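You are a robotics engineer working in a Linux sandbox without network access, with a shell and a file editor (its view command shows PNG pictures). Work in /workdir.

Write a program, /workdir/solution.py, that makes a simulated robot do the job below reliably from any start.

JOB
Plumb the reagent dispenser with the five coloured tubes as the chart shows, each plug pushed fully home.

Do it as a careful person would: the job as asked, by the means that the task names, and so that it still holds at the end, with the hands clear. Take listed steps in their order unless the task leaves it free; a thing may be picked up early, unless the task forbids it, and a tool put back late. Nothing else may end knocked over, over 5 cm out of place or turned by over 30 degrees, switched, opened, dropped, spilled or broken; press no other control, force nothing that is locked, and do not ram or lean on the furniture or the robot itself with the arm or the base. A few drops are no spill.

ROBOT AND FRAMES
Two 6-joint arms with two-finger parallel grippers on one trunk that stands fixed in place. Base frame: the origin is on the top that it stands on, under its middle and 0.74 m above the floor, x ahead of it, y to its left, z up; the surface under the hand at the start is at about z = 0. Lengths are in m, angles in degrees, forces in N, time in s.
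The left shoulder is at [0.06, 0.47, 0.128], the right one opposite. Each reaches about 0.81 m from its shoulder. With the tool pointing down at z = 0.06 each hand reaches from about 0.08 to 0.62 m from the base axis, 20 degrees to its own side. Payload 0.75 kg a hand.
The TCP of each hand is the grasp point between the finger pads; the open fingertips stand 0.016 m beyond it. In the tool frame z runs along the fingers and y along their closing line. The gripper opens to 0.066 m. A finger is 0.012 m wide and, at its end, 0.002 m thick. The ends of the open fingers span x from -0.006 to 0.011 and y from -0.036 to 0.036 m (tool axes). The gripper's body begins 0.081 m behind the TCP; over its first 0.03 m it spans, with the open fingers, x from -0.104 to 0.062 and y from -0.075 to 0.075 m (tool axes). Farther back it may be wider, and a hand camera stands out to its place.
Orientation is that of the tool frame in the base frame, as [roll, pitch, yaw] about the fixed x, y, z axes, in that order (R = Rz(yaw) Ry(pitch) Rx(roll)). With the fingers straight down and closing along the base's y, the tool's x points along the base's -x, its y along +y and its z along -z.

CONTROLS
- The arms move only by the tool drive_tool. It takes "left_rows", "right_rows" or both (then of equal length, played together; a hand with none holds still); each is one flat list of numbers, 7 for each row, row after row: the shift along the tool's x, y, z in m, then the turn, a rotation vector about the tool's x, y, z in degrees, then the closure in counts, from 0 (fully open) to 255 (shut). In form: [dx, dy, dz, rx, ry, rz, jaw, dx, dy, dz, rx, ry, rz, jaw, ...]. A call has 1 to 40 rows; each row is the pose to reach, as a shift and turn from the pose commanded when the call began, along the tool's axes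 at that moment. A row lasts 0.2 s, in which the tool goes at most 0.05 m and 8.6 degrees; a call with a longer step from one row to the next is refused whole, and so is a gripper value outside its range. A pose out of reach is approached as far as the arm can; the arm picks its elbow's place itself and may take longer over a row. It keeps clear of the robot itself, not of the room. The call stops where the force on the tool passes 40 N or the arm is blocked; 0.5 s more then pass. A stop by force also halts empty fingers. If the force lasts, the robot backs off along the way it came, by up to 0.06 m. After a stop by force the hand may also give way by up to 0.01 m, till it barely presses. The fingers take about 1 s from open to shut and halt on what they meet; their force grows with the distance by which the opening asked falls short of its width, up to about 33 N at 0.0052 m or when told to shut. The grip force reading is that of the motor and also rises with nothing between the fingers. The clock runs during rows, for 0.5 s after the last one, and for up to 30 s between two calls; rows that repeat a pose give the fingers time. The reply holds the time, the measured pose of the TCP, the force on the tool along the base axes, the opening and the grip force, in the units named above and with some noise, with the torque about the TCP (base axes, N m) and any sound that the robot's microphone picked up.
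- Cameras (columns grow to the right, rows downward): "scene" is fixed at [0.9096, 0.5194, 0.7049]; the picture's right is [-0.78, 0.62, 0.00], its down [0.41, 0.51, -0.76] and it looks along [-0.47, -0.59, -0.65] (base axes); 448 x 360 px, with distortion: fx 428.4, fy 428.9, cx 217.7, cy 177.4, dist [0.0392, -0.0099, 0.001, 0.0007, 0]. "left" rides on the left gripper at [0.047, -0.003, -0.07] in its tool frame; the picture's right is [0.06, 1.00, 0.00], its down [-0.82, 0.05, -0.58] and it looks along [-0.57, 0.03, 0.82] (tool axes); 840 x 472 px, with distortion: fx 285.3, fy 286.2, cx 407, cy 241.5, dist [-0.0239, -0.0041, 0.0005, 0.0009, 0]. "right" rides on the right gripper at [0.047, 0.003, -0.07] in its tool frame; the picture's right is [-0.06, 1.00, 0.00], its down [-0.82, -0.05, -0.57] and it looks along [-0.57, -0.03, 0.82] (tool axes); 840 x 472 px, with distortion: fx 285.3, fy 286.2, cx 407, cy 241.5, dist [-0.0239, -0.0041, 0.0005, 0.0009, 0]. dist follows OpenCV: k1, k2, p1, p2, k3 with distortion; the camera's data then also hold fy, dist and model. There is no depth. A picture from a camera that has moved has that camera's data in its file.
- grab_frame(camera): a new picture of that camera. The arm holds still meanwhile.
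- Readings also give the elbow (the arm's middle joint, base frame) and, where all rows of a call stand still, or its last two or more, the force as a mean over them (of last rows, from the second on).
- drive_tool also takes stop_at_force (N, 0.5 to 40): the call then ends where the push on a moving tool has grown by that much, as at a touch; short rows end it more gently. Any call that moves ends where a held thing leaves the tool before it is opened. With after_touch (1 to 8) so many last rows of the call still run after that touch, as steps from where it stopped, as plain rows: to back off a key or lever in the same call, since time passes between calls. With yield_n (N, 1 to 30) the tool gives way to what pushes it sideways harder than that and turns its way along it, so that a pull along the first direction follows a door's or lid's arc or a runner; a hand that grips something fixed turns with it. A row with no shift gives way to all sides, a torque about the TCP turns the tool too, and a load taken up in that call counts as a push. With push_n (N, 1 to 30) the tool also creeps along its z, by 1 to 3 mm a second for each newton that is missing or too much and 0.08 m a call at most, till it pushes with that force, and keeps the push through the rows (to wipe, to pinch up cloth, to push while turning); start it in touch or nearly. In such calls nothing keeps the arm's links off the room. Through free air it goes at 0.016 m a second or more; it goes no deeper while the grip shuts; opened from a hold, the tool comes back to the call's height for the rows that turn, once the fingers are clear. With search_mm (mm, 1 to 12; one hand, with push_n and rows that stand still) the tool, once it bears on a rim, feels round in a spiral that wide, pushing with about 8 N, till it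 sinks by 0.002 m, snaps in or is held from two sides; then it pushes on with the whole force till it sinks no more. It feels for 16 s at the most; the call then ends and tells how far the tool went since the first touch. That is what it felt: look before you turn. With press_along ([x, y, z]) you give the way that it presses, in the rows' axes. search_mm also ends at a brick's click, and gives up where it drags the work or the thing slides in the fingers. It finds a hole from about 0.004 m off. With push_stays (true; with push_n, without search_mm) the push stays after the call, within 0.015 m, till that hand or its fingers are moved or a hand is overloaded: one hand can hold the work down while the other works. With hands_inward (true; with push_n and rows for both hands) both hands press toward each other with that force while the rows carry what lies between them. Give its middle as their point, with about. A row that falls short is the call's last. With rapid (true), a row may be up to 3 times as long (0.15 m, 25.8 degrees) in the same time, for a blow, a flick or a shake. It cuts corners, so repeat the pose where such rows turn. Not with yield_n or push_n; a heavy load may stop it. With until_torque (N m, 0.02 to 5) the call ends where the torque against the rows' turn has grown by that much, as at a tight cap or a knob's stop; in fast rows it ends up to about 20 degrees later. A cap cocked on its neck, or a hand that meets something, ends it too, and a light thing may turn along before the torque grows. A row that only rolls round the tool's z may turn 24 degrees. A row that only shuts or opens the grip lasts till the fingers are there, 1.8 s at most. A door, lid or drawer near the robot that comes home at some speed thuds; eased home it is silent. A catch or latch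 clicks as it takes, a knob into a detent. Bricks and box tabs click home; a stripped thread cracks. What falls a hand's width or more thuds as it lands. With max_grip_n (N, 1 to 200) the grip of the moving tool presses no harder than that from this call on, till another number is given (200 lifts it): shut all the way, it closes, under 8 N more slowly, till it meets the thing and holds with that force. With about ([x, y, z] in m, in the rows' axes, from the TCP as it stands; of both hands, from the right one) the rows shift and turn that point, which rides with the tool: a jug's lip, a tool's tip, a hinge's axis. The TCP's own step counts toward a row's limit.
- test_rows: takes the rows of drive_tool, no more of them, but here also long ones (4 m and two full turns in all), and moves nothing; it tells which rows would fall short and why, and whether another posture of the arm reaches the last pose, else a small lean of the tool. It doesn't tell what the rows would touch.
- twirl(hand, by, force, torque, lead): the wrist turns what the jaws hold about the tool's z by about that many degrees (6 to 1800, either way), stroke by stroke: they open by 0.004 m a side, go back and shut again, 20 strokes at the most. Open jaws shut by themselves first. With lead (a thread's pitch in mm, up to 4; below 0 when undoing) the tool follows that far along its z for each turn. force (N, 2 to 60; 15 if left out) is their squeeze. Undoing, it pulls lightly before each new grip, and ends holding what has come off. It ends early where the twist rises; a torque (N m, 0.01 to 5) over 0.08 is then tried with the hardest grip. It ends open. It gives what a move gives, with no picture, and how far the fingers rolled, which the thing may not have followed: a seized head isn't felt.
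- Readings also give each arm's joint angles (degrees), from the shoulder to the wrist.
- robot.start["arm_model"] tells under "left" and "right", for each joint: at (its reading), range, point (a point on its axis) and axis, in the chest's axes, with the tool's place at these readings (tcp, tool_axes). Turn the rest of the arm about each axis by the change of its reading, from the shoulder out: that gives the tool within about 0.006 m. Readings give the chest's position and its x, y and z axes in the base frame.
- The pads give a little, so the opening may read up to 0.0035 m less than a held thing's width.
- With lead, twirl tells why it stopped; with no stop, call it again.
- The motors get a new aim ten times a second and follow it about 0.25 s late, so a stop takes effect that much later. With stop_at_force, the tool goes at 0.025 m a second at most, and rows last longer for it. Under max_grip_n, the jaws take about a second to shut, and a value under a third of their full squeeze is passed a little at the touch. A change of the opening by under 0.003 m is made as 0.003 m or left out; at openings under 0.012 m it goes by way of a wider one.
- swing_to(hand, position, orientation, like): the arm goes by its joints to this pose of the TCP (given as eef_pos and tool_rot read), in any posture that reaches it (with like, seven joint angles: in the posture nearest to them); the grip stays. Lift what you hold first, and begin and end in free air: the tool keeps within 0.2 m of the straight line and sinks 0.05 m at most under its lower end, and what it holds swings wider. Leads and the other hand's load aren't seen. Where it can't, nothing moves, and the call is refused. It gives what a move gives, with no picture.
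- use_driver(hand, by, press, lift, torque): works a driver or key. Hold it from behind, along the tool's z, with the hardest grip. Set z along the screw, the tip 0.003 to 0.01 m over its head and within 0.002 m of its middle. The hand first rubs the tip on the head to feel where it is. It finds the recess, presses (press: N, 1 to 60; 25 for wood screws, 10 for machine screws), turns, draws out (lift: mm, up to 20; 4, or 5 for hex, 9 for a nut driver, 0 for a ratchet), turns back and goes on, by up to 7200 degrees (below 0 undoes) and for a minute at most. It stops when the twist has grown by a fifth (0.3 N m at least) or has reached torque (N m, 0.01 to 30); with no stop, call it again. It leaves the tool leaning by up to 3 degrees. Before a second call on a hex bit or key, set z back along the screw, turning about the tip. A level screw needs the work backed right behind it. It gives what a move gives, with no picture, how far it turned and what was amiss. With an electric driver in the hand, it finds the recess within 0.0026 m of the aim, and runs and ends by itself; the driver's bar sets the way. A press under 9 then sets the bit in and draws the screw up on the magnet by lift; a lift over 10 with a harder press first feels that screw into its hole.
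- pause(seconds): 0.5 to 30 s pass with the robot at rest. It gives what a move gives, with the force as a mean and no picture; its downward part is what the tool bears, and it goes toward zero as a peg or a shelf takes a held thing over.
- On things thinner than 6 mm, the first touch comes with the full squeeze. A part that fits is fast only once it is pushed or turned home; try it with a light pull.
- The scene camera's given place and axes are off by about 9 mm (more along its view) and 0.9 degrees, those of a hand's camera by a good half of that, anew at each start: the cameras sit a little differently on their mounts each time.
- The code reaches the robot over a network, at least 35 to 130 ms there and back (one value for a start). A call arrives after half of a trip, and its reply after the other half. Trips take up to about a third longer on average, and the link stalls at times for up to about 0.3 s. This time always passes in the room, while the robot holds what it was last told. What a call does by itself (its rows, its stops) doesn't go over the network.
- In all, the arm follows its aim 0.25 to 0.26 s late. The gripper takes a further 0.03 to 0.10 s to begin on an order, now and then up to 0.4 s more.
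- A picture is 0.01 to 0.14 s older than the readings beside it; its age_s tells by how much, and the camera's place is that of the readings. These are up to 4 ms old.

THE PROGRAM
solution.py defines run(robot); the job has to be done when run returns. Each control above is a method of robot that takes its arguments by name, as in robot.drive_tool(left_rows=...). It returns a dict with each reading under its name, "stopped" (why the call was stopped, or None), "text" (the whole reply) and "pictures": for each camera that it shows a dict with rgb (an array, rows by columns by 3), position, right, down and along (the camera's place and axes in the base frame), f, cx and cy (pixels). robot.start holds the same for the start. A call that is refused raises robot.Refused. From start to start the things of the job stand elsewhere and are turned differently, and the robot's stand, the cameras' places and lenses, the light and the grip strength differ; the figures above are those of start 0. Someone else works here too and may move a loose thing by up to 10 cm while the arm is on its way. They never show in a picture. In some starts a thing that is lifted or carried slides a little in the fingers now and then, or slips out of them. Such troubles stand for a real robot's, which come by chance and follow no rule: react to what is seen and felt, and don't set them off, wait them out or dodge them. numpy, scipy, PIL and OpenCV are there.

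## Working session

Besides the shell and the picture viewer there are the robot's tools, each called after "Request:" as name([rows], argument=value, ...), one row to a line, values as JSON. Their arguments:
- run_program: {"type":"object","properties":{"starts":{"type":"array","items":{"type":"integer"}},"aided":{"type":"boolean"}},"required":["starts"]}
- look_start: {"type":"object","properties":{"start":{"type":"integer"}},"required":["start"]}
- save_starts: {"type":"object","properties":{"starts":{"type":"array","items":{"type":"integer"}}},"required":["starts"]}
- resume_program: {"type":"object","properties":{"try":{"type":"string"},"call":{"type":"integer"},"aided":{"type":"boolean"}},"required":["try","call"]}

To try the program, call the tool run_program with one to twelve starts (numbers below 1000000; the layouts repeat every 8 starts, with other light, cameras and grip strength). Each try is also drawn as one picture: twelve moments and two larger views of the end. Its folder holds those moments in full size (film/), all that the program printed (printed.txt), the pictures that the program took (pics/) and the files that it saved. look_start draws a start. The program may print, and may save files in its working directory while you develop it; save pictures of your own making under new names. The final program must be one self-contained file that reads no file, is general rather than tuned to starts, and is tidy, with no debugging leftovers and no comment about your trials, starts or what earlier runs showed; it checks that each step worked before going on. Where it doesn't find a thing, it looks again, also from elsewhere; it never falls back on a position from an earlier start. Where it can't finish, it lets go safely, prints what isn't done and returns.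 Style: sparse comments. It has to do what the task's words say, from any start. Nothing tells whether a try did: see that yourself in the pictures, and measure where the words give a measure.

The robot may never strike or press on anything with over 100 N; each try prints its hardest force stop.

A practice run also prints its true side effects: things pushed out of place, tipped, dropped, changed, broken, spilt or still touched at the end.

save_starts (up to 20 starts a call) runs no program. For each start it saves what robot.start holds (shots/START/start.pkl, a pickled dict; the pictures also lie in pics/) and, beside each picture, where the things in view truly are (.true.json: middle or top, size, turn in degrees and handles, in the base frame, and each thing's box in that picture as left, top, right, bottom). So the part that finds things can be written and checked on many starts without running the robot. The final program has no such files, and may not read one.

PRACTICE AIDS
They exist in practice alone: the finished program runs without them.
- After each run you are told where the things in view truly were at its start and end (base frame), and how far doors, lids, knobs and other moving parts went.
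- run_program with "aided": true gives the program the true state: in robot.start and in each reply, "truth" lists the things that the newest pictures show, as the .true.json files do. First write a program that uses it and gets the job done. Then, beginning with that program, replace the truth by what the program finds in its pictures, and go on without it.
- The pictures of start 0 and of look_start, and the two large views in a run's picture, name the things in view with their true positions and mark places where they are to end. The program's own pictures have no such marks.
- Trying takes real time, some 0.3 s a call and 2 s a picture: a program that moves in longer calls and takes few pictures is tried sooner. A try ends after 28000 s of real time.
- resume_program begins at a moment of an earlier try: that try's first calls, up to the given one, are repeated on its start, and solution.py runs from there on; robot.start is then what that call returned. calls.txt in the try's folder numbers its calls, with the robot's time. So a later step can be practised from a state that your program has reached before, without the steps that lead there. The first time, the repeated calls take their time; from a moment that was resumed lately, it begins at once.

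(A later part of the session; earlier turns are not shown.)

```bash
cd /workdir; ls runs | tail -20; cat runs/065_start115/printed.txt; grep -n "def standing_height" -A62 src/p4_plugs.py; grep -n "HOME\|PROUD" src/*.py; cat dev/k41.py
```

```text
063_start101
063_start103
063_start95
063_start96
063_start98
063_start99
064_start104
064_start105
064_start106
064_start107
064_start108
064_start109
064_start110
065_start111
065_start112
065_start113
065_start114
065_start115
065_start116
065_start117
Not plumbed: orange
241:def standing_height(view, port, colour):
242-    """How far the plug in the port is from being home, or None if the picture shows none there."""
243-    seat = seat_frame(port, heading(view.pose.p - mouth(port)))
244-    centres = seat.p + 0.001 * np.arange(10)[:, None] * UP
245-    scores = plug_scores(view, colour, centres, -UP[None])
246-    fit = refine_any_roll([view], colour, Pose(centres[np.argmax(scores)], seat.R), (0.0003, 0.0003, 0.003), (3, 3, 20))
247-    # A plug may lean a little in its bore, which shows least in the height of its top.
248-    top = fit_frame([view], lambda eye: [part.only(part.points[:, 2] < -0.98 * BODY_HALF) for part in plug_edges(eye, colour, True)],
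249-                    plug_frame(fit.frame.p, -UP, fit.frame.R[:, 0]), fit.frame.p, spread((0.0003, 0.0003, 0.003), 0.01), (2, 2, 1.5))
250-    return top.frame.p[2] - seat.p[2] if scores.max() > 0.3 and fit.share > 0.3 else None
251-
252-
253-def crossings(view, screens):
254-    """For each two colours, how many pixels show the first between two stretches of the second, down on the table."""
255-    g = grid(heading=np.arange(0, 180, 12), metres=(0.006, 0.009, 0.013))
256-    steps, counts = level(g["heading"]) * g["metres"][:, None], collections.Counter()
257-    for upper in COLOURS:
258-        uv = np.argwhere((view.layer(upper) > 0.6) & ~view.mask)[:, ::-1]
259-        if len(uv):
260-            places = view.on_level(uv, 0.006)
261-            places = places[(BENCH.distance(places) < 0) & (norm(places - view.pose.p) < 0.45)]
262-            places = places[~hidden_by(screens, view.pose.p, places)]
263-            ahead, behind = (view.project(places[:, None] + sign * steps) for sign in (-1, 1))
264-            for lower in COLOURS:
265-                between = (sample(view.layer(lower), ahead) > 0.6) & (sample(view.layer(lower), behind) > 0.6)
266-                counts[upper, lower] += (upper != lower) * int(between.any(1).sum())
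267-    return counts
src/p7_survey.py:5:CLEARLY_HOME, HOME, PROUD = 0.0006, 0.001, 0.0015
src/p7_survey.py:223:        while pending := [port for port, heights in readings.items() if tries[port] < 4 and len(heights) < 3 and not 0 < len(heights) == sum(h < CLEARLY_HOME for h in heights)]:
src/p7_survey.py:231:                if height is None or height > -PROUD - doubt:
src/p9_job.py:479:        if not (snapped if height is None else height < PROUD and (snapped or not fresh)):
src/p9_job.py:627:        limit, self.link.tugged = CLEARLY_HOME if self.link.tugged else HOME, False
from spy import *
import sys
d=glob.glob(f'/workdir/runs/{sys.argv[1]}*')[0]; F=frame_of(int(d.split('start')[1]))
fs=sorted((x for x in glob.glob(d+'/pics/*.png') if '/000_' not in x),key=lambda x:int(os.path.basename(x).split('_')[0]))
G=[int(l.split()[0]) for l in open(d+'/calls.txt') if 'grab_frame' in l]
plugged={'bottle A':'red','valve 2':'red','bottle B':'yellow','valve 3':'yellow','bottle C':'blue','valve 1':'blue','valve OUT':'green','pump IN':'green','pump OUT':'orange','nozzle':'orange'}
screens=DISPENSER+[p for port in plugged for p in stem(port)]; ims=[]
for c in map(int,sys.argv[2].split(',')):
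    f=fs[G.index(c)]; v=View(picture(d,G.index(c)+1,f[:-4].split('_')[-1])); v.pose=v.pose.shifted(-F)
    fit=sight_dispenser(v,.015,4,plugged); v.pose=fit.frame; fit=sight_dispenser(v,.005,1.5,plugged); v.pose=fit.frame
    for port in sys.argv[3].split(','):
        middle=seat_frame(port,0).p; toward=v.pose.p-middle; front=middle+.012*unit(toward*[1,1,0])+np.array([[-.008],[.008]])*UP
        if in_sight(v,front,screens,.24).all():
            w=v.at(sight_port(v,port,plugged,[]).frame); h=standing_height(w,port,plugged[port])
            print(c,port,fit.found,round(fit.share,2),f'd{norm(toward)*100:.0f} e{90-angle(toward,UP):.0f} hd{heading(toward):.0f}',h and round(h*1e3,1))
            im=canvas(w,5)
            for g in dispenser_edges(w.pose.p,plugged): dots(im,w,g.points,(0,255,0),5)
            S=seat_frame(port,heading(toward))
            for g in plug_edges(S.into(w.pose.p),plugged[port]): dots(im,w,S.out(g.points),(255,0,255),5)
            u=(w.project(middle)*5).astype(int); ims.append(label(cv2.copyMakeBorder(im,300,300,300,300,0)[u[1]+100:u[1]+500,u[0]+100:u[0]+500].copy(),f'{c} {port} {h and round(h*1e3,1)}'))
mont.mont(ims[:20],'../tmp/m.png',5,.8)
```

```bash
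cd /workdir; ls runs/065_start115 | head; wc -l runs/065_start115/calls.txt; tail -150 runs/065_start115/calls.txt | cut -c1-170; ls runs/065_start115/pics | tail -5; cat dev/spy.py; ls dev | tr '\n' ' '
```

```text
calls.txt
film
film.png
pics
printed.txt
solution.py
894 runs/065_start115/calls.txt
745 1128.3 s drive_tool
746 1128.3 s grab_frame
747 1132.3 s drive_tool
748 1135.5 s drive_tool
749 1135.5 s grab_frame
750 1140.5 s drive_tool
751 1140.6 s grab_frame
752 1143.4 s drive_tool
753 1143.5 s grab_frame
754 1146.7 s drive_tool
755 1146.8 s grab_frame
756 1153.6 s drive_tool
757 1157.0 s drive_tool
758 1157.1 s grab_frame
759 1163.7 s drive_tool
760 1163.8 s grab_frame
761 1165.9 s drive_tool
762 1165.9 s grab_frame
763 1172.0 s drive_tool
764 1173.2 s drive_tool
765 1181.2 s drive_tool
766 1181.3 s grab_frame
767 1182.7 s drive_tool
768 1183.7 s drive_tool
769 1184.4 s drive_tool
770 1185.4 s drive_tool
771 1186.6 s drive_tool
772 1187.7 s drive_tool
773 1188.9 s drive_tool
774 1190.1 s drive_tool
775 1191.2 s drive_tool
776 1192.4 s drive_tool
777 1193.6 s drive_tool
778 1194.7 s drive_tool
779 1195.7 s drive_tool
780 1196.9 s drive_tool
781 1196.9 s grab_frame
782 1198.1 s drive_tool
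783 1199.2 s drive_tool
784 1200.2 s drive_tool
785 1201.1 s drive_tool
786 1202.1 s drive_tool
787 1208.5 s drive_tool
788 1212.3 s drive_tool
789 1212.4 s grab_frame
790 1216.4 s drive_tool
791 1219.3 s drive_tool
792 1220.7 s drive_tool
793 1220.8 s grab_frame
794 1228.6 s drive_tool
795 1228.6 s grab_frame
796 1236.0 s drive_tool
797 1239.1 s drive_tool
798 1239.2 s grab_frame
799 1243.0 s drive_tool
800 1248.2 s drive_tool
801 1248.2 s grab_frame
802 1254.4 s drive_tool
803 1257.0 s drive_tool
804 1257.1 s grab_frame
805 1263.9 s drive_tool
806 1263.9 s grab_frame
807 1266.6 s drive_tool
808 1266.6 s grab_frame
809 1272.3 s drive_tool
810 1272.3 s grab_frame
811 1277.3 s drive_tool
812 1281.9 s drive_tool
813 1282.0 s grab_frame
814 1288.7 s drive_tool
815 1293.8 s drive_tool
816 1293.8 s grab_frame
817 1299.3 s drive_tool
818 1299.3 s grab_frame
819 1304.3 s drive_tool
820 1304.4 s grab_frame
821 1307.1 s drive_tool
822 1307.1 s grab_frame
823 1313.1 s drive_tool
824 1318.1 s drive_tool
825 1322.2 s drive_tool
826 1322.2 s grab_frame
827 1327.0 s drive_tool
828 1328.2 s drive_tool
829 1335.1 s drive_tool
830 1335.2 s grab_frame
831 1336.6 s drive_tool
832 1337.7 s drive_tool
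833 1338.5 s drive_tool
834 1339.4 s drive_tool
835 1340.6 s drive_tool
836 1341.7 s drive_tool
837 1342.9 s drive_tool
838 1344.1 s drive_tool
839 1345.2 s drive_tool
840 1346.4 s drive_tool
841 1347.6 s drive_tool
842 1348.8 s drive_tool
843 1350.6 s drive_tool
844 1351.8 s drive_tool
845 1351.8 s grab_frame
846 1353.0 s drive_tool
847 1354.1 s drive_tool
848 1355.1 s drive_tool
849 1356.0 s drive_tool
850 1357.0 s drive_tool
851 1365.8 s drive_tool
852 1370.5 s drive_tool
853 1370.5 s grab_frame
854 1374.7 s drive_tool
855 1378.5 s drive_tool
856 1380.3 s drive_tool
857 1380.3 s grab_frame
858 1388.9 s drive_tool
859 1389.0 s grab_frame
860 1395.9 s drive_tool
861 1398.9 s drive_tool
862 1398.9 s grab_frame
863 1402.7 s drive_tool
864 1405.2 s drive_tool
865 1405.3 s grab_frame
866 1408.8 s drive_tool
867 1408.9 s grab_frame
868 1411.2 s drive_tool
869 1411.2 s grab_frame
870 1416.2 s drive_tool
871 1419.8 s drive_tool
872 1419.9 s grab_frame
873 1422.2 s drive_tool
874 1422.2 s grab_frame
875 1426.7 s drive_tool
876 1426.8 s grab_frame
877 1432.6 s drive_tool
878 1438.3 s drive_tool
879 1443.6 s drive_tool
880 1443.7 s grab_frame
881 1446.7 s drive_tool
882 1446.8 s grab_frame
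883 1449.5 s drive_tool
884 1449.5 s grab_frame
885 1451.8 s drive_tool
886 1451.9 s grab_frame
887 1461.7 s drive_tool
888 1465.7 s drive_tool
889 1465.7 s grab_frame
890 1471.4 s drive_tool
891 1475.6 s drive_tool
892 1476.4 s swing_to
893 1476.5 s grab_frame
894 1481.0 s drive_tool
945_right.png
948_left.json
948_left.png
952_right.json
952_right.png
from rec import *
import re
VERB=[1]
def truth(job,col):
    return [((np.array(t['centre'])-Rec.F).round(3).tolist(),t['yaw'],t['tilt']) for t in job.link.readings.get('truth',[]) if t['name']==col+' plug']
def true_lean(arm):
    T=[t for t in truth(Rec.job,arm.held.colour) if norm(t[0]-arm.tool.out(PAD))<.03]
    if not T: return ''
    leans=np.arange(-180,180,1.); err=np.abs(angle(ry(leans)[...,2]@arm.tool.R.T,-UP)-T[0][2])
    return '/'.join(f'{leans[i]:.0f}' for i in range(360) if err[i]<=err[i-1] and err[i]<err[(i+1)%360])
def P_(*a,**k): print(*a,**k,file=Rec.log,flush=True)
def spy():
    Rec.ims=[]; Rec.log=open('log.txt','w'); Rec.presses=[]
    if hasattr(Job,'_spied'): return
    Job._spied=1
    f0=core.follow_plug; i0=Job.inspect; s0=Job.spot_hanging; l0=Job.locate; p0=core.sight_port; h0=core.standing_height; pr0=Arm.press; a0=Job.advance
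    def follow_plug(plug,view):
        r=f0(plug,view)
        if r is None: Rec.ims.append(label(crop(view,plug.frame.p,[plug.frame],100,2),f'lost {view.n}')); return r
        P_(' follow',view.n,(plug.frame.step_to(r.frame)*D6).round(1),'tilt',round(angle(r.axis,-UP))); return r
    ra0=core.fit_held
    def fit_held(*a): f=ra0(*a); Rec.shares.append(f'{Plug(0,f.frame).lean:.0f}/{f.match:.2f}'); return f
    core.fit_held=fit_held; Rec.shares=[]
    sc0=Planner.schedule
    def schedule(self,wanted,plugs,stacked): r=sc0(self,wanted,plugs,stacked); P_('stacked',stacked,[(c,{a.side[0]:p for a,p in ps.items()}) for c,ps in r]); return r
    Planner.schedule=schedule
    def inspect(arm):
        Rec.shares=[]; h=arm.held.frame; v=i0(arm); g=arm.grasp; P_(' held',arm.side[0],v.n,'gap',arm.gap,'pad',(g.out(PAD)*1e3).round(1),'lean',angle(g.R[:,2],UP).round(1),'chg',round(norm(h.p-arm.held.frame.p)*1e3,1),angle(h.R[:,2],arm.held.axis).round(1),*Rec.shares,'T',true_lean(arm))
        return v
    def spot(self,tube,c,place,near):
        p,cord=s0(self,tube,c,place,near); o=self.room.other(c); H=o.tool@o.held.frame; port=tube.ports[c]; w=self.planner.grasps_for(c,p,port,tube.partner(port),cord=cord,near=near)
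        P_(' hanging want',place.round(3),'at',p.frame.p.round(3),'held',o.side[0],H.p.round(3),H.R[:,2].round(2),'tilt',round(angle(p.axis,-UP)),'cost',w and round(w[0][0],1),'lean',w and round(angle(w[0][2].R[:,2],UP)),'clear',w and round(self.room.free(c,c.chain.solve(w[0][1]@w[0][2]),[cord],gap=.036)*1e3))
        return p,cord
    def sight_port(view,port,plugged,screens):
        f=p0(view,port,plugged,screens); Rec.last=(view,f,screens,plugged); return f
    def locate(self,arm,port):
        fix=l0(self,arm,port); v,f,sc,pl=Rec.last; P=fix@arm.tool@arm.held.frame; tip=P.out(NOSE.z[1]*UP)-mouth(port); d=level(heading(f.frame.R[:,2]))
        P_(' port',port,'hd',round(heading(P.R[:,2]-fix.R@arm.tool.R[:,2])),'fix',(v.pose.step_to(f.frame)*D6).round(1),f.found,round(f.share,2),'tip',(np.array([tip@d,tip@np.cross(UP,d),tip[2]])*1e3).round(1),'tilt',angle(P.R[:,2],-UP).round(1))
        w=v.at(f.frame); im=canvas(w,3)
        for g in dispenser_edges(w.pose.p,pl,[s.placed(fix) for s in sc]): dots(im,w,g.points,(0,255,0),3)
        for g in plug_edges(P.into(w.pose.p),arm.held.colour,True): dots(im,w,P.out(g.points),(255,0,255),3)
        u=(w.project(mouth(port)+.008*UP)*3).astype(int).clip(0,[2500,1400]); Rec.ims.append(label(cv2.copyMakeBorder(im,300,300,300,300,0)[u[1]+100:u[1]+500,u[0]+100:u[0]+500][::-1,::-1].copy(),f'{port} {v.n}'))
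        return fix
    def standing_height(view,port,colour):
        r=h0(view,port,colour); s=seat_frame(port,0).p; tr=[round((t[0][2]-s[2])*1e3,1) for t in truth(Rec.job,colour) if norm(t[0]-s)<.012]
        P_(' home',port,view.n,r and round(r*1e3,1),'true',[float(x) for x in tr],f'd{norm(s-view.pose.p)*100:.0f} e{90-angle(view.pose.p-s,UP):.0f}'); Rec.homes.append(r and round(r*1e3,1))
        if r is None or r>.0015: Rec.ims.append(label(crop(view,mouth(port),[seat_frame(port,0)],100,2)[::-1,::-1].copy(),f'home {view.n}'))
        return r
    def press(self,pose,force):
        n=len(self.link.heard); pr0(self,pose,force); P=self.tool@self.held.frame; port=min(PORTS,key=lambda p:abs(PORTS[p][0]-P.p[1])); P_(f' [{force}N',round((P.p[2]-seat_frame(port,0).p[2])*1e3,1),self.link.heard[n+7:]+']',end='')
        if force==1: Rec.presses.append(port)
    def advance(self,tube,stuck):
        check(self); P_(f'\n## call {Rec.calls} t={self.link.readings["time"]:.0f} cpu={time.process_time()-Rec.t0:.0f}',tube.colour,'seated',self.seated(tube),'held',[a.side[0] for a in self.holders()],'unsure',list(self.unsure),'STUCK'*stuck)
        try: a0(self,tube,stuck)
        except Trouble as e:
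            P_('\n TROUBLE',Rec.calls,e,truth(self,tube.colour),[l.split(', in ')[-1] for l in traceback.format_exc().splitlines() if 'src/p' in l]); print(f'@{Rec.calls}',end=' '); Rec.troubles+=1
            if Rec.troubles>=Rec.most: Rec.cap=0
            raise
    t0=Survey.trace; g0=Survey.gauge; go0=core.follow
    def trace(self):
        n=Rec.pics; c=time.process_time(); t0(self); P_('\n traced',list(range(n+1,Rec.pics+1)),{k:len(v) for k,v in self.room.thicket.cells.items()},'cpu',round(time.process_time()-c))
        Rec.orthos.append(ortho(self.room.thicket.cells)); mont.mont(Rec.orthos[-6:],'o.png',3,.7)
    def gauge(self):
        n=Rec.pics; r=g0(self); P_('\n gauged',Rec.pics-n,{k:v and round(float(v)*1e3,1) for k,v in r.items()}); print('gauge',Rec.pics-n,[v and round(float(v)*1e3,1) for v in r.values()]); return r
    def follow(arms,path,pace=.035):
        room=Rec.job.room; p=dense(np.concatenate([[[a.q for a in arms]],path]),3.)
        for k,a in enumerate(arms):
            b=room.brush(a,p[:,k],0); d=np.sum(b*norm(np.gradient(room.spheres(a,p[:,k])[0],axis=0)))
            if d>1e-4: P_(f' <drag {a.side[0]} c{Rec.calls} {d*1e6:.0f} deepest {b.max()*1e3:.0f}>',end='')
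        r=go0(arms,path,pace); lag=max(norm(a.tool.p-a.chain.tool(path[-1,k]).p) for k,a in enumerate(arms))
        if lag>.008: P_(f' <LAG c{Rec.calls} {lag*1e3:.0f}>',end=''); r and print(f'<LAG c{Rec.calls} {lag*1e3:.0f}>',end=' ')
        if any(a.aim is None for a in arms): P_(f' <OFF c{Rec.calls}',*[(a.q-path[-1,k]).round(1) for k,a in enumerate(arms)],'>',end='')
        return r
    ld0=Job.let_go
    def let_go(arm):
        if arm.held: P=arm.tool@arm.held.frame; P.p[2]<.06 and P_(' laid',arm.side[0],P.p.round(3),round(heading(P.R[:,2])),'dip',round(angle(P.R[:,2],UP)-90))
        ld0(arm)
    Job.let_go=staticmethod(let_go)
    sv0=Job.still_view
    def still_view(self,arm,view,colour):
        n=Rec.pics; v=sv0(self,arm,view,colour); Rec.pics-n>1 and P_(f' <swinging {Rec.pics-n}>',end=''); return v
    Job.still_view=still_view
    d0=core.drive
    def drive(arms,aims):
        try: d0(arms,aims)
        except Trouble as e: P_(f' <DRIVE c{Rec.calls} {e}>',end=''); print(f'<c{Rec.calls} {e}>',end=' '); raise
    core.drive=drive
    j0=Job.__init__
    def init(self,robot): j0(self,robot); Rec.job=self
    Job.__init__=init
    Survey.trace=trace; Survey.gauge=gauge; core.follow=follow; Rec.orthos=[]
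    Rec.homes=[]
    core.standing_height=standing_height; Arm.press=press; Job.advance=advance
    core.follow_plug=follow_plug; Job.inspect=staticmethod(inspect); Job.spot_hanging=spot; Job.locate=locate; core.sight_port=sight_port
def label(im,t): cv2.putText(im,t,(4,24),0,.8,(0,255,255),2); return im
def frame_of(shot): return np.array([.125,.05,0]) if shot%8 in(1,6,7) else np.array([.375,0,0])
def resume(robot,d,n):
    shot=int(d.split('start')[1]); patch(robot,f'/workdir/runs/{d}/start.pkl',n); spy(); link=Link(robot); job=load(f'/workdir/runs/{d}/state{n}.pkl',link); Rec.F=frame_of(shot); Rec.job=job; return upgrade(job,d)
def fresh(robot):
    pickle.dump(dict(robot.start),open('start.pkl','wb')); patch(robot); spy(); Rec.F=frame_of(int(os.getcwd().split('start')[1]))
def finish(cols=6,s=.6):
    if Rec.ims: mont.mont(Rec.ims[-30:],'m.png',cols,s)
    import collections; import resource; print('MB',resource.getrusage(resource.RUSAGE_SELF).ru_maxrss//1000,'calls',Rec.calls,'cpu',round(time.process_time()-Rec.t0),'pecks',list(collections.Counter(Rec.presses).values()),'homes',[float(h) if h is not None else h for h in Rec.homes])
class Dummy:
    def __init__(s,r): s.readings=r; s.heard=''; s.tugged=False
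def off(d,n):
    d=glob.glob(f'/workdir/runs/{d}*')[0]; r=pickle.load(open(f'{d}/read{n}.pkl','rb')); return upgrade(load(f'{d}/state{n}.pkl',Dummy(r)),os.path.basename(d))
def check(job):
    fv=[a.finger_views for a in job.arms]; job.room.thicket.field=None
    for a in job.arms: a.finger_views=[None]*4
    save(job); pickle.dump({k:v for k,v in job.link.readings.items() if k!='pictures'},open(f'read{Rec.calls}.pkl','wb'))
    for a,f in zip(job.arms,fv): a.finger_views=f
def brief(r,a):
    s=a.side; return f"t={r['time']} stop={r['stopped']} F={r[s+'_wrist_force']} w={r[s+'_width']} "+' '.join(l for l in r['text'].split('\n') if not l.startswith(('left','right','chest','time')))

def upgrade(job,d):
    if not hasattr(job.room,'thicket'):
        job.room.thicket=Thicket(); L=pickle.load(open(f'/workdir/runs/{d}/looks.pkl','rb'))
        for a in job.arms: a.wide_view=oldview(f'/workdir/runs/{d}',[e['n'] for e in L if e['side']==a.side and e['gap']>.06][0])
        for t in job.tubes: t.between_tails=t.length-.07
    for t in job.tubes: t.regrips=getattr(t,"regrips",0); t.way_back=getattr(t,"way_back",[]); t.may_be_wound=getattr(t,"may_be_wound",False); t.afresh=getattr(t,"afresh",False)
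    if not hasattr(job.survey,'decoys'): job.survey.decoys={t.colour:[(job.survey.swatches[COLOURS.index(t.colour)],.025)]+[(mouth(p)-.013*UP,CAP_RADIUS) for p in t.ports.values() if p.startswith('bottle')] for t in job.tubes}
    return job
BGR={'red':(0,0,255),'yellow':(0,200,220),'blue':(255,60,0),'green':(0,160,0),'orange':(0,120,255)}
def ortho(clouds,arms=()):
    im=np.full((2*340,760,3),255,np.uint8)
    def px(p,k): return (int(400+p[1]*1000),int(170+p[0]*1000)) if k==0 else (int(400+p[1]*1000),int(670-p[2]*1000))
    for k in (0,1):
        for b in (PLATE,VALVE,PUMP,RACK,NOZZLE_HEAD): cv2.rectangle(im,px(b.lo,k),px(b.hi,k),(160,160,160),1)
        for port in PORTS: cv2.circle(im,px(mouth(port),k),8,(100,100,100),1)
        for c,P in clouds.items():
            for p in P: cv2.circle(im,px(p,k),2,BGR[c],-1)
        for C,R in arms:
            for p,r in zip(C,R): cv2.circle(im,px(p,k),int(r*1000),(200,0,200),1)
    return im
__pycache__ ba0.py ba1.pkl ba1.py ba2.pkl ba2.py ba2_starts.pkl bycall.py cam.py ch1.py collect.py core.py draw.py e1.py e10.py e11.py e12.py e13.py e14.py e15.py e16.py e2.py e3.py e4.py e5.py e6.py e7.py e8.py e9.py ed.py fits.pkl forced.py fr2.py fs.pkl fs.py fs2.py full.py full2.py h0.py h1.py h2.py h3.py h4.py h5.py h6.py h7.py h8.py held.pkl k1.py k10.py k11.py k12.py k13.py k14.py k15.py k16.py k17.py k18.py k19.py k2.py k20.py k21.py k22.py k23.py k24.py k25.py k26.py k27.py k28.py k29.py k3.py k30.py k31.py k32.py k33.py k34.py k35.py k36.py k37.py k38.py k39.py k4.py k40.py k41.py k5.py k6.py k7.py k8.py k9.py ke.py ke2.py kin.py lab.py last3.py lay.py lg.py lib0.py lint.py mont.py mv.py pics.py pics2.py plot.py r1.py r2.py r3.py r4.py r5.py r6.py r7.py reach.py rec.py spy.py t1.py t10.py t11.py t12.py t13.py t14.py t15.py t16.py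 t17.py t18.py t19.py t2.py t20.py t21.py t22.py t23.py t24.py t25.py t26.py t27.py t28.py t29.py t3.py t30.py t31.py t32.py t33.py t34.py t35.py t36.py t37.py t38.py t4.py t5.py t6.py t7.py t8.py t9.py tl.py 
```

```bash
cd /workdir; cat src/p5_arm.py; grep -n "def sight_port" -A25 src/*.py; grep -n "def sight_dispenser" -A14 src/*.py; cat dev/full.py
```

```text
# ---------------------------------------------------------------- the arms

class Trouble(Exception):
    """A step that did not work."""


class Link:
    """Calls the robot; keeps its newest readings, what it has heard, and whether it may have tugged at a tube."""

    def __init__(self, robot):
        self.robot, self.readings, self.heard, self.tugged = robot, dict(robot.start), "", False

    def call(self, name, **arguments):
        try:
            reply = getattr(self.robot, name)(**arguments)
        except self.robot.Refused as refusal:
            raise Trouble(f"{name} was refused: {refusal}") from refusal
        self.readings.update(reply)
        self.tugged |= bool(reply.get("stopped"))
        self.heard += "".join(line for line in reply["text"].splitlines() if line.startswith("heard"))
        return reply

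    def picture(self, camera):
        return View(self.call("grab_frame", camera=camera)["pictures"][camera])

    def wait(self, seconds):
        self.call("pause", seconds=seconds)


def whitener(info, floor):
    return np.linalg.cholesky(np.linalg.inv(np.linalg.inv(info + np.eye(6)) + np.linalg.inv(floor))).T


class Arm:
    """One arm with its camera. Poses are true ones in the dispenser's frame; postures are joint readings."""

    def __init__(self, link, side):
        self.link, self.side = link, side
        self.nominal = self.chain = Chain(link.robot.start, side)
        first = View(link.robot.start["pictures"][side])
        self.given_mount = self.mount = self.nominal.tool(self.q).inverse() @ first.pose
        self.finger_views, self.finger_fit, self.wide_view = [first.at(self.mount)], None, None
        self.first_shoulder, self.sightings, self.errors = self.nominal.shoulder, [], np.zeros(17)
        self.aim, self.bias, self.load, self.jaw, self.held, self.leans = None, np.zeros(6), 0, 0, None, []

    def reading(self, name):
        return self.link.readings[f"{self.side}_{name}"]

    @property
    def q(self):
        """The posture; the pose's readings give it more finely than those of the joints."""
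        joints = np.array(self.reading("joint angles"))[REAL_JOINTS]
        q = self.nominal.solve(Pose(self.reading("eef_pos"), Rotation.from_euler("xyz", self.reading("tool_rot"), degrees=True).as_matrix()))
        return q if np.abs(wrap(q - joints)).max() < 10 else joints

    @property
    def gap(self):
        return float(self.reading("width"))

    @property
    def tool(self):
        return self.chain.tool(self.q)

    @property
    def grasp(self):
        """The tool's pose in the frame of the held plug, whose x is taken toward the hand."""
        return plug_frame(self.held.frame.p, self.held.axis, -UP).inverse()

    def tail(self, q):
        """Where the tube is, a little behind the held plug."""
        return (self.chain.tool(q) @ self.held.frame @ Pose(TAIL)).p

    def stand_in(self, frame):
        self.first_shoulder = frame.inverse() @ self.nominal.shoulder
        self.sightings, self.errors = [], np.zeros(17)
        self.chain = self.nominal.changed(self.first_shoulder, np.zeros(6))

    def look(self):
        view = self.link.picture(self.side)
        if len(self.finger_views) < 4 and self.jaw == 0:
            self.finger_views.append(view.at(self.given_mount))
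            self.finger_fit = sight_fingers(self.finger_views, self.gap)
            self.mount = self.finger_fit.frame
        view.pose = self.tool @ self.mount
        mask_fingers(view, self.mount, self.gap, 2)
        if self.jaw == 0:
            self.wide_view = view
        return view

    def outlook(self, q):
        """A view that tells what the camera would have in its picture in this posture."""
        return self.wide_view.at(self.chain.tool(q) @ self.mount)

    def sight(self, view, plugged=()):
        """Puts the view where the dispenser shows it to be and learns from that; tells whether it could."""
        metres, degrees = ((0.015, 4.0), (0.008, 2.5), (0.005, 1.5), (0.002, 0.5))[min(len(self.sightings), 3)]
        fit = sight_dispenser(view, metres, degrees, plugged)
        if fit.found < 120 or fit.share < 0.5:
            return False
        view.pose = fit.frame
        self.sightings.append((self.q, fit.frame, whitener(fit.info, spread(0.001, 0.15))))
        self.calibrate()
        return True

    def calibrate(self):
        """Fits the shoulder's place, the joints' offsets and the camera's mount to all sightings."""
        postures, poses, weights = zip(*self.sightings)
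        seen = Pose([pose.p for pose in poses], [pose.R for pose in poses])
        sigma = np.r_[0.02, 0.02, 0.002, np.radians([0.15, 0.15, 3]), 1, 1, 2.5, 2.5, 2.5]
        fingers = whitener(25 * self.finger_fit.info + spread(0.01, 0.4), spread(0.0003, 0.1))

        def model(x):
            return self.nominal.changed(self.first_shoulder.nudged(x[:6]), np.r_[0, x[6:11]]), self.finger_fit.frame.nudged(x[11:])

        def misfit(x):
            chain, mount = model(x)
            eye = chain.tool(np.array(postures)) @ mount
            steps = np.c_[seen.p - eye.p, turn_vector(seen.R @ np.swapaxes(eye.R, 1, 2))]
            return np.r_[apply(np.array(weights), steps).ravel(), x[:11] / sigma, fingers @ x[11:]]

        self.errors = least_squares(misfit, self.errors, x_scale=np.r_[sigma, [0.002] * 6], loss="soft_l1", f_scale=2, max_nfev=12).x
        self.chain, self.mount = model(self.errors)

    def anchor(self):
        """Rows count from the commanded pose; where that is unknown, the present one is commanded."""
        if self.aim is None:
            self.aim, self.load = self.q - self.chain.slop(self.q)[0], 0
            pose = self.nominal.tool(self.aim)
            with contextlib.suppress(Trouble):
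                if self.link.call("swing_to", hand=self.side, position=pose.p.tolist(), like=np.insert(self.aim, 2, 0).tolist(),
                                  orientation=Rotation.from_matrix(pose.R).as_euler("xyz", degrees=True).tolist())["stopped"]:
                    self.aim = self.q

    def rows(self, aims):
        steps = self.nominal.tool(self.aim).inverse() @ self.nominal.tool(aims)
        return np.c_[steps.p, np.degrees(turn_vector(steps.R)), np.full(len(aims), self.jaw)].ravel().tolist()

    def aims_for(self, path):
        """Aims that make the soft joints follow the postures."""
        sag, band = self.chain.slop(path)
        moves = np.diff(np.vstack([self.q, path]), axis=0)
        lead, leads = (self.aim - self.load - self.q + sag[0] + self.bias).clip(-band[0], band[0]), []
        for move, limit in zip(moves, band):
            lead = (lead + 6 * move).clip(-limit, limit)
            leads.append(lead)
        return path - sag - self.bias + np.array(leads)

    def straight(self, pose):
        path = self.chain.solve(self.tool.line_to(pose))
        if self.chain.slack(path).min() < min(self.chain.slack(self.q), 0) - 3:
            raise Trouble("a pose is out of reach")
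        return path

    def slide(self, pose, pace=0.02):
        follow([self], self.straight(pose)[:, None], pace)

    def settle(self, pose, tolerance=0.0007, tries=3):
        """Goes straight to the pose and corrects what the joints fall short of."""
        for _ in range(tries):
            self.slide(pose, 0.01)
            if norm(self.tool.p - pose.p) < tolerance:
                break

    def press(self, pose, force):
        """Heads for the pose while the held plug is pushed down with this extra force."""
        self.anchor()
        corners = np.array([self.q, self.chain.solve(pose)])
        if np.isnan(corners).any():
            raise Trouble("a pose is out of reach")
        path = paced([self], corners[:, None], 0.001, 1.0)[:, 0]
        path = np.vstack([path, path[-1:].repeat(max(3 - len(path), 1), 0)])
        load = self.chain.give(self.q, self.held.frame.p, -force * UP)
        loads = self.load + (load - self.load) * np.minimum(np.arange(1, len(path) + 1) / 3, 1)[:, None]
        aims, self.load = self.aims_for(path) + loads, load
        drive([self], aims[:, None])

    def grip(self, gap):
        self.anchor()
        jaw = int(np.clip(255 * (1 - gap / FULL_GAP), 0, 255))
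        if jaw != self.jaw or abs(self.gap - gap) > 0.02:
            self.jaw, self.held = jaw, None
            drive([self], self.aim[None, None])


def drive(arms, aims):
    """Plays the aims (rows x arms x joints). Where the arms don't get there, the commanded poses are unknown."""
    if np.isnan(aims).any():
        raise Trouble("a pose is out of reach")
    for part in np.array_split(aims, (len(aims) + 39) // 40):
        reply = arms[0].link.call("drive_tool", **{f"{arm.side}_rows": arm.rows(part[:, k]) for k, arm in enumerate(arms)})
        astray = "out of reach" in reply["text"] or any((np.abs(aim - arm.q) - np.abs(arm.load)).max() > 8 for arm, aim in zip(arms, part[-1]))
        for arm, aim in zip(arms, part[-1]):
            arm.aim = None if reply["stopped"] or astray else aim
        if reply["stopped"] or astray:
            raise Trouble(f"the arm did not get to its pose: {reply['stopped'] or 'it fell short'}")


def paced(arms, path, pace, degrees=6.5):
    """The path (rows x arms x joints) in rows of at most `pace` metres, without its first one."""
    fine, cost = dense(path, 1.0), 1e-9
    for k, arm in enumerate(arms):
        tools = arm.chain.tool(fine[:, k])
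        turns = np.degrees(norm(turn_vector(tools.R[1:] @ np.swapaxes(tools.R[:-1], 1, 2))))
        cost = np.maximum(cost, np.maximum(norm(np.diff(tools.p, axis=0)) / pace, turns / degrees))
    cost = np.r_[0, np.cumsum(cost)]
    marks = np.linspace(0, cost[-1], int(cost[-1]) + 2)[1:]
    return np.apply_along_axis(lambda joint: np.interp(marks, cost, joint), 0, fine)


def follow(arms, path, pace=0.035):
    """Takes the arms through the postures (rows x arms x joints) together; tells whether a hand was held back."""
    if np.isnan(path).any():
        raise Trouble("a pose is out of reach")
    for arm in arms:
        arm.anchor()
    path = paced(arms, np.concatenate([[[arm.q for arm in arms]], path]), pace)
    aims = np.stack([np.vstack([arm.aim, arm.aims_for(path[:, k])]) for k, arm in enumerate(arms)], 1)
    drive(arms, np.concatenate([paced(arms, aims[k:k + 2], 0.048, 8.3) for k in range(len(path))]))
    for k, arm in enumerate(arms):
        off, arm.load = arm.q - path[-1, k], 0
        if np.abs(off[:3]).max() > 1.2:
            arm.aim = None
        else:
            arm.bias = (arm.bias + 0.3 * off).clip(-0.4, 0.4)
    held_back = any(norm(arm.tool.p - arm.chain.tool(q).p) > 0.012 for arm, q in zip(arms, path[-1]))
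    arms[0].link.tugged |= held_back
    return held_back


def creep(arms, path):
    """Like `follow`, but in short stages; where a hand is held back, the arms go back the way they came."""
    start = np.array([[arm.q for arm in arms]])
    stages = np.concatenate([start, paced(arms, np.concatenate([start, path]), 0.025, 12)])
    for k, stage in enumerate(stages[1:]):
        if follow(arms, stage[None], 0.013):
            follow(arms, stages[k::-1], 0.025)
            raise Trouble("a hand is held back")
src/p3_vision.py:361:def sight_port(view, port, plugged, screens):
src/p3_vision.py-362-    """The camera's pose as a nearby port and its surroundings show it."""
src/p3_vision.py-363-    def outline(radius):
src/p3_vision.py-364-        return lambda eye: [g.only(norm(g.points - mouth(port)) < radius) for g in dispenser_edges(eye, plugged, screens)]
src/p3_vision.py-365-
src/p3_vision.py-366-    rough = fit_frame([view], outline(1.0), Pose(), view.pose.p, spread(0.002, 0.5), (10, 8, 5, 3, 2)).frame
src/p3_vision.py-367-    return fit_frame([view], outline(0.028), rough, rough.out(mouth(port)), spread(0.0005, 0.05), (3, 2, 2)).as_camera(view.pose)
src/p3_vision.py-368-
src/p3_vision.py-369-
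src/p3_vision.py-370-def finger_outline(gap, sign, upper=1.0, lower=1.0):
src/p3_vision.py-371-    """A finger's silhouette for its hand's camera: upper edge, tip and lower edge, as three pairs of points."""
src/p3_vision.py-372-    top, bottom, outside = np.array([[0.00753, 0.00067, 0.0172], [-0.00271, 0.00067, 0.0172], [0.00753, 0.00208, 0.0172]])
src/p3_vision.py-373-    lines = [(outside + upper * np.array([0.00815, 0.01931, -0.0422]), outside), (top, bottom),
src/p3_vision.py-374-             (bottom, bottom + lower * np.array([-0.01517, 0.00416, -0.0422]))]
src/p3_vision.py-375-    return (np.array(lines) + [0, gap / 2, 0]) * [1, sign, 1]
src/p3_vision.py-376-
src/p3_vision.py-377-
src/p3_vision.py-378-def finger_edges(gap):
src/p3_vision.py-379-    groups = []
src/p3_vision.py-380-    for sign in (-1, 1):
src/p3_vision.py-381-        for a, b in finger_outline(gap, sign):
src/p3_vision.py-382-            points = np.linspace(a, b, int(norm(b - a) / 0.0015) + 4)[2:-2]
src/p3_vision.py-383-            groups.append(Edges(points, np.tile(unit(b - a), (len(points), 1)), (0, sign * (gap / 2 + 0.003), 0), WHITE, -1))
src/p3_vision.py-384-    return groups
src/p3_vision.py-385-
src/p3_vision.py-386-
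src/p3_vision.py:345:def sight_dispenser(view, metres, degrees, plugged=()):
src/p3_vision.py-346-    """The camera's pose as the dispenser shows it, given how far off the view's own pose may be."""
src/p3_vision.py-347-    eye, start = view.pose.p, Pose()
src/p3_vision.py-348-    if degrees > 1.2:
src/p3_vision.py-349-        marks = seen_marks(eye)
src/p3_vision.py-350-        for reach, blur in ((2 * degrees + np.degrees(metres / 0.2), 4), (1.5, 2)):
src/p3_vision.py-351-            g = grid(a=np.linspace(-reach, reach, 13), b=np.linspace(-reach, reach, 13), c=np.linspace(-1, 1, 5) * min(reach, 5),
src/p3_vision.py-352-                     d=np.linspace(-1, 1, 3) * metres * blur / 4)
src/p3_vision.py-353-            turns = turn(np.radians(np.c_[g["a"], g["b"], g["c"]]) @ view.pose.R.T)
src/p3_vision.py-354-            shifts = g["d"][:, None] * view.pose.R[:, 2]
src/p3_vision.py-355-            pixels = {k: view.project(eye + shifts[:, None] + (start.out(p) - eye) @ np.swapaxes(turns, 1, 2)) for k, p in marks.items()}
src/p3_vision.py-356-            best = np.argmax(mark_score(view, pixels, blur) - 0.01 * (g["a"] ** 2 + g["b"] ** 2 + g["c"] ** 2))
src/p3_vision.py-357-            start = Pose(eye + shifts[best], turns[best]) @ start.shifted(-eye)
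src/p3_vision.py-358-    return fit_frame([view], lambda e: dispenser_edges(e, plugged), Pose(), eye, spread(metres, degrees), (8, 6, 4, 3, 2, 2), start).as_camera(view.pose)
src/p3_vision.py-359-
from spy import *
def run(robot):
    fresh(robot)
    try: core.run(robot)
    except Exception: print('CAP' if Rec.calls>=Rec.cap else traceback.format_exc()[-900:])
    finish()
```

```bash
cd /workdir/dev; python bycall.py 4 0.55 065_start115 853-893; cat bycall.py
```

```text
"""python bycall.py COLS SCALE run call,call,...  -> tmp/m.png ; calls must be grab_frame calls"""
import sys,glob,os,mont,cv2
d=glob.glob(f'/workdir/runs/{sys.argv[3]}*')[0]
fs=sorted((x for x in glob.glob(d+'/pics/*.png') if '/000_' not in x),key=lambda x:int(os.path.basename(x).split('_')[0]))
if os.path.exists(d+'/skip'): fs=fs[1:]
G=[int(l.split()[0]) for l in open(d+'/calls.txt') if 'grab_frame' in l]
a=sys.argv[4]
want=[c for c in G if int(a.split('-')[0])<=c<=int(a.split('-')[1])] if '-' in a else [int(x) for x in a.split(',')]
ims=[]
for c in want:
    f=fs[G.index(c)]; im=cv2.imread(f); im=im if 'scene' in f else im[::-1,::-1].copy(); cv2.putText(im,f'c{c} '+os.path.basename(f)[:-4],(4,24),0,.8,(0,255,255),2); ims.append(im)
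mont.mont(ims,'/workdir/tmp/m.png',int(sys.argv[1]),float(sys.argv[2]))
```

View /workdir/tmp/m.png

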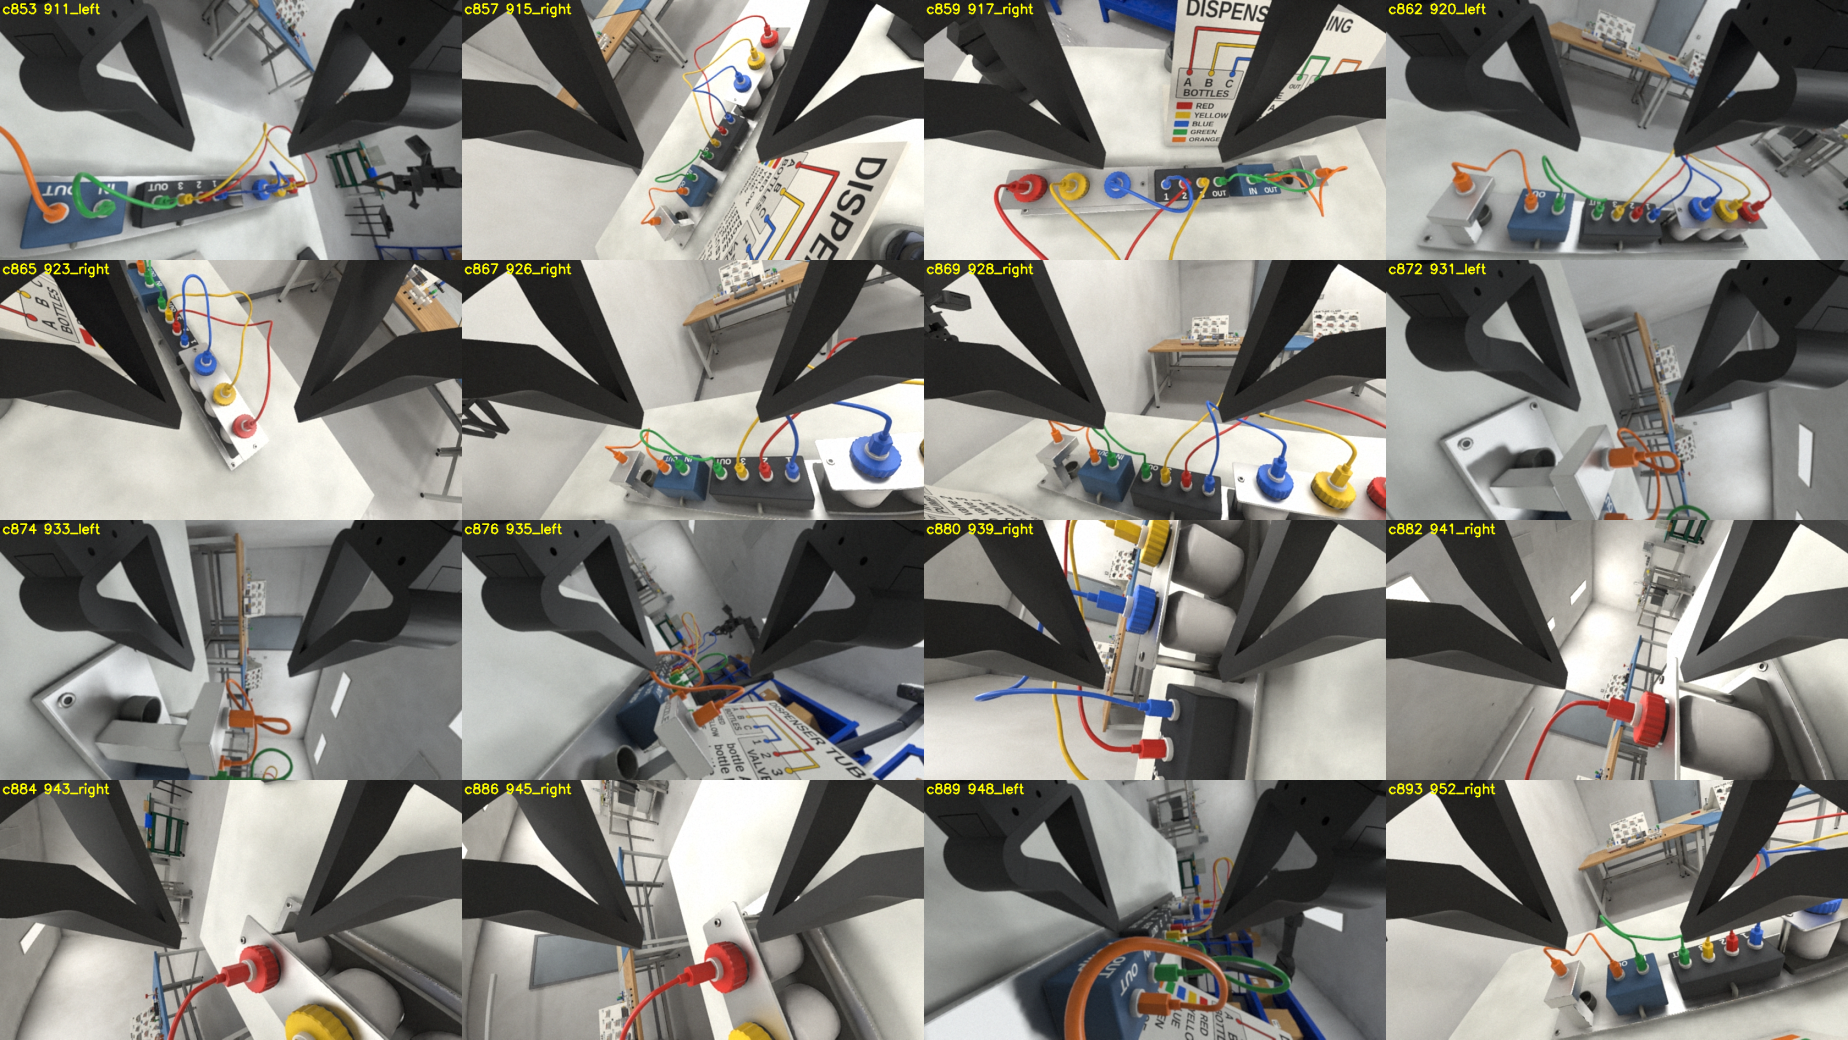

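Request:
save_starts(starts=[115])

```text
shots/115: start.pkl, pics/000_scene.true.json, pics/000_right.true.json, pics/000_left.true.json
```

```bash
cd /workdir; grep -n "def picture" -A12 dev/*.py | head -40; head -70 runs/065_start115/calls.txt | tr '\n' ';' | cut -c1-2200; ls runs/065_start115/pics/*.png | sort -V | head -24 | xargs -n1 basename | tr '\n' ' '; cat runs/065_start115/pics/948_left.json
```

```text
dev/e1.py:38:sub(A,'''    def picture(self, camera):
dev/e1.py-39-        return View(self.call("grab_frame", camera=camera)["pictures"][camera])
dev/e1.py:40:''','''    def picture(self, camera):
dev/e1.py-41-        return View(self.call("grab_frame", camera=camera)["pictures"][camera])
dev/e1.py-42-
dev/e1.py-43-    def wait(self, seconds):
dev/e1.py-44-        self.call("pause", seconds=seconds)
dev/e1.py-45-''')
dev/e1.py-46-# gaps helper
dev/e1.py-47-sub(V,'''    def depth(self, points):
dev/e1.py-48-''','''    def gaps(self, colour):
dev/e1.py-49-        """For each pixel, how far it is to the nearest one of this colour."""
dev/e1.py-50-        return cv2.distanceTransform((self.layer(colour) < 0.35).astype(np.uint8), cv2.DIST_L2, 5)
dev/e1.py-51-
dev/e1.py-52-    def depth(self, points):
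--
dev/rec.py:26:def picture(d,n,side):
dev/rec.py-27-    fs=sorted((x for x in glob.glob(d+'/pics/*.png') if '/000_' not in x),key=lambda x:int(os.path.basename(x).split('_')[0]))
dev/rec.py-28-    if os.path.exists(d+'/skip'): fs=fs[1:]
dev/rec.py-29-    f=fs[n-1][:-4]; assert f.endswith(side),(f,side); j=json.load(open(f+'.json')); j=j.get('camera',j); j['rgb']=cv2.imread(f+'.png')[...,::-1]; return j
dev/rec.py-30-def load(f,link=None):
dev/rec.py-31-    class U(pickle.Unpickler):
dev/rec.py-32-        def persistent_load(self,i):
dev/rec.py-33-            if i[0]=='link': return link
dev/rec.py-34-            if i[0]=='none': return None
dev/rec.py-35-            v=View(picture(*i[1:4])); v.dir,v.n,v.side=i[1:4]; v.pose=Pose(i[4],i[5]); v.mask=np.unpackbits(np.frombuffer(i[6],np.uint8)).reshape(v.mask.shape)>0; return v
dev/rec.py-36-    return U(open(f,'rb')).load()
dev/rec.py-37-def oldview(d,n):
dev/rec.py-38-    e=[e for e in pickle.load(open(d+'/looks.pkl','rb')) if e['n']==n][0]; v=View(picture(d,n,e['side'])); v.pose=e['pose']; mask_fingers(v,e['mount'],e['gap'],2); v.e=e; v.n=n; return v
1 1.8 s swing_to;2 4.4 s drive_tool;3 5.1 s swing_to;4 7.3 s drive_tool;5 7.4 s grab_frame;6 10.7 s drive_tool;7 10.7 s grab_frame;8 15.1 s drive_tool;9 15.2 s grab_frame;10 18.3 s drive_tool;11 18.4 s grab_frame;12 27.3 s drive_tool;13 27.4 s grab_frame;14 30.2 s drive_tool;15 30.2 s grab_frame;16 36.2 s drive_tool;17 39.1 s drive_tool;18 39.2 s grab_frame;19 43.5 s drive_tool;20 43.5 s grab_frame;21 46.8 s drive_tool;22 46.9 s grab_frame;23 50.1 s drive_tool;24 50.1 s grab_frame;25 52.9 s drive_tool;26 53.0 s grab_frame;27 57.6 s drive_tool;28 57.6 s grab_frame;29 65.9 s drive_tool;30 69.4 s drive_tool;31 69.4 s grab_frame;32 73.2 s drive_tool;33 74.9 s drive_tool;34 75.0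 s grab_frame;35 91.9 s drive_tool;36 91.9 s grab_frame;37 94.4 s drive_tool;38 94.5 s grab_frame;39 96.2 s drive_tool;40 98.0 s drive_tool;41 98.8 s drive_tool;42 98.8 s grab_frame;43 100.1 s drive_tool;44 100.2 s grab_frame;45 101.6 s drive_tool;46 102.3 s drive_tool;47 103.3 s drive_tool;48 104.3 s drive_tool;49 104.3 s grab_frame;50 110.1 s drive_tool;51 113.8 s drive_tool;52 117.9 s drive_tool;53 118.0 s grab_frame;54 119.0 s pause;55 119.1 s grab_frame;56 120.4 s drive_tool;57 120.4 s grab_frame;58 124.6 s drive_tool;59 126.4 s drive_tool;60 130.0 s drive_tool;61 130.1 s grab_frame;62 131.2 s pause;63 131.2 s grab_frame;64 133.3 s drive_tool;65 133.4 s grab_frame;66 135.1 s drive_tool;67 136.7 s drive_tool;68 137.6 s drive_tool;69 137.6 s grab_frame;70 139.1 s drive_tool;
000_left.png 000_right.png 000_scene.png 006_scene.png 008_left.png 011_left.png 013_left.png 016_left.png 018_left.png 022_right.png 025_right.png 027_right.png 030_right.png 032_right.png 035_right.png 039_left.png 043_right.png 046_right.png 048_right.png 053_right.png 055_right.png 061_right.png 067_left.png 069_left.png {"position": [0.4586, 0.2234, 0.1187], "right": [0.2113, 0.2103, -0.9545], "down": [0.961, -0.2229, 0.1637], "along": [-0.1784, -0.9519, -0.2492], "f": 285.3, "cx": 407.0, "cy": 241.5, "fy": 286.2, "dist": [-0.0239, -0.0041, 0.0005, 0.0009, 0], "model": "radial", "age_s": 0.036}
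```

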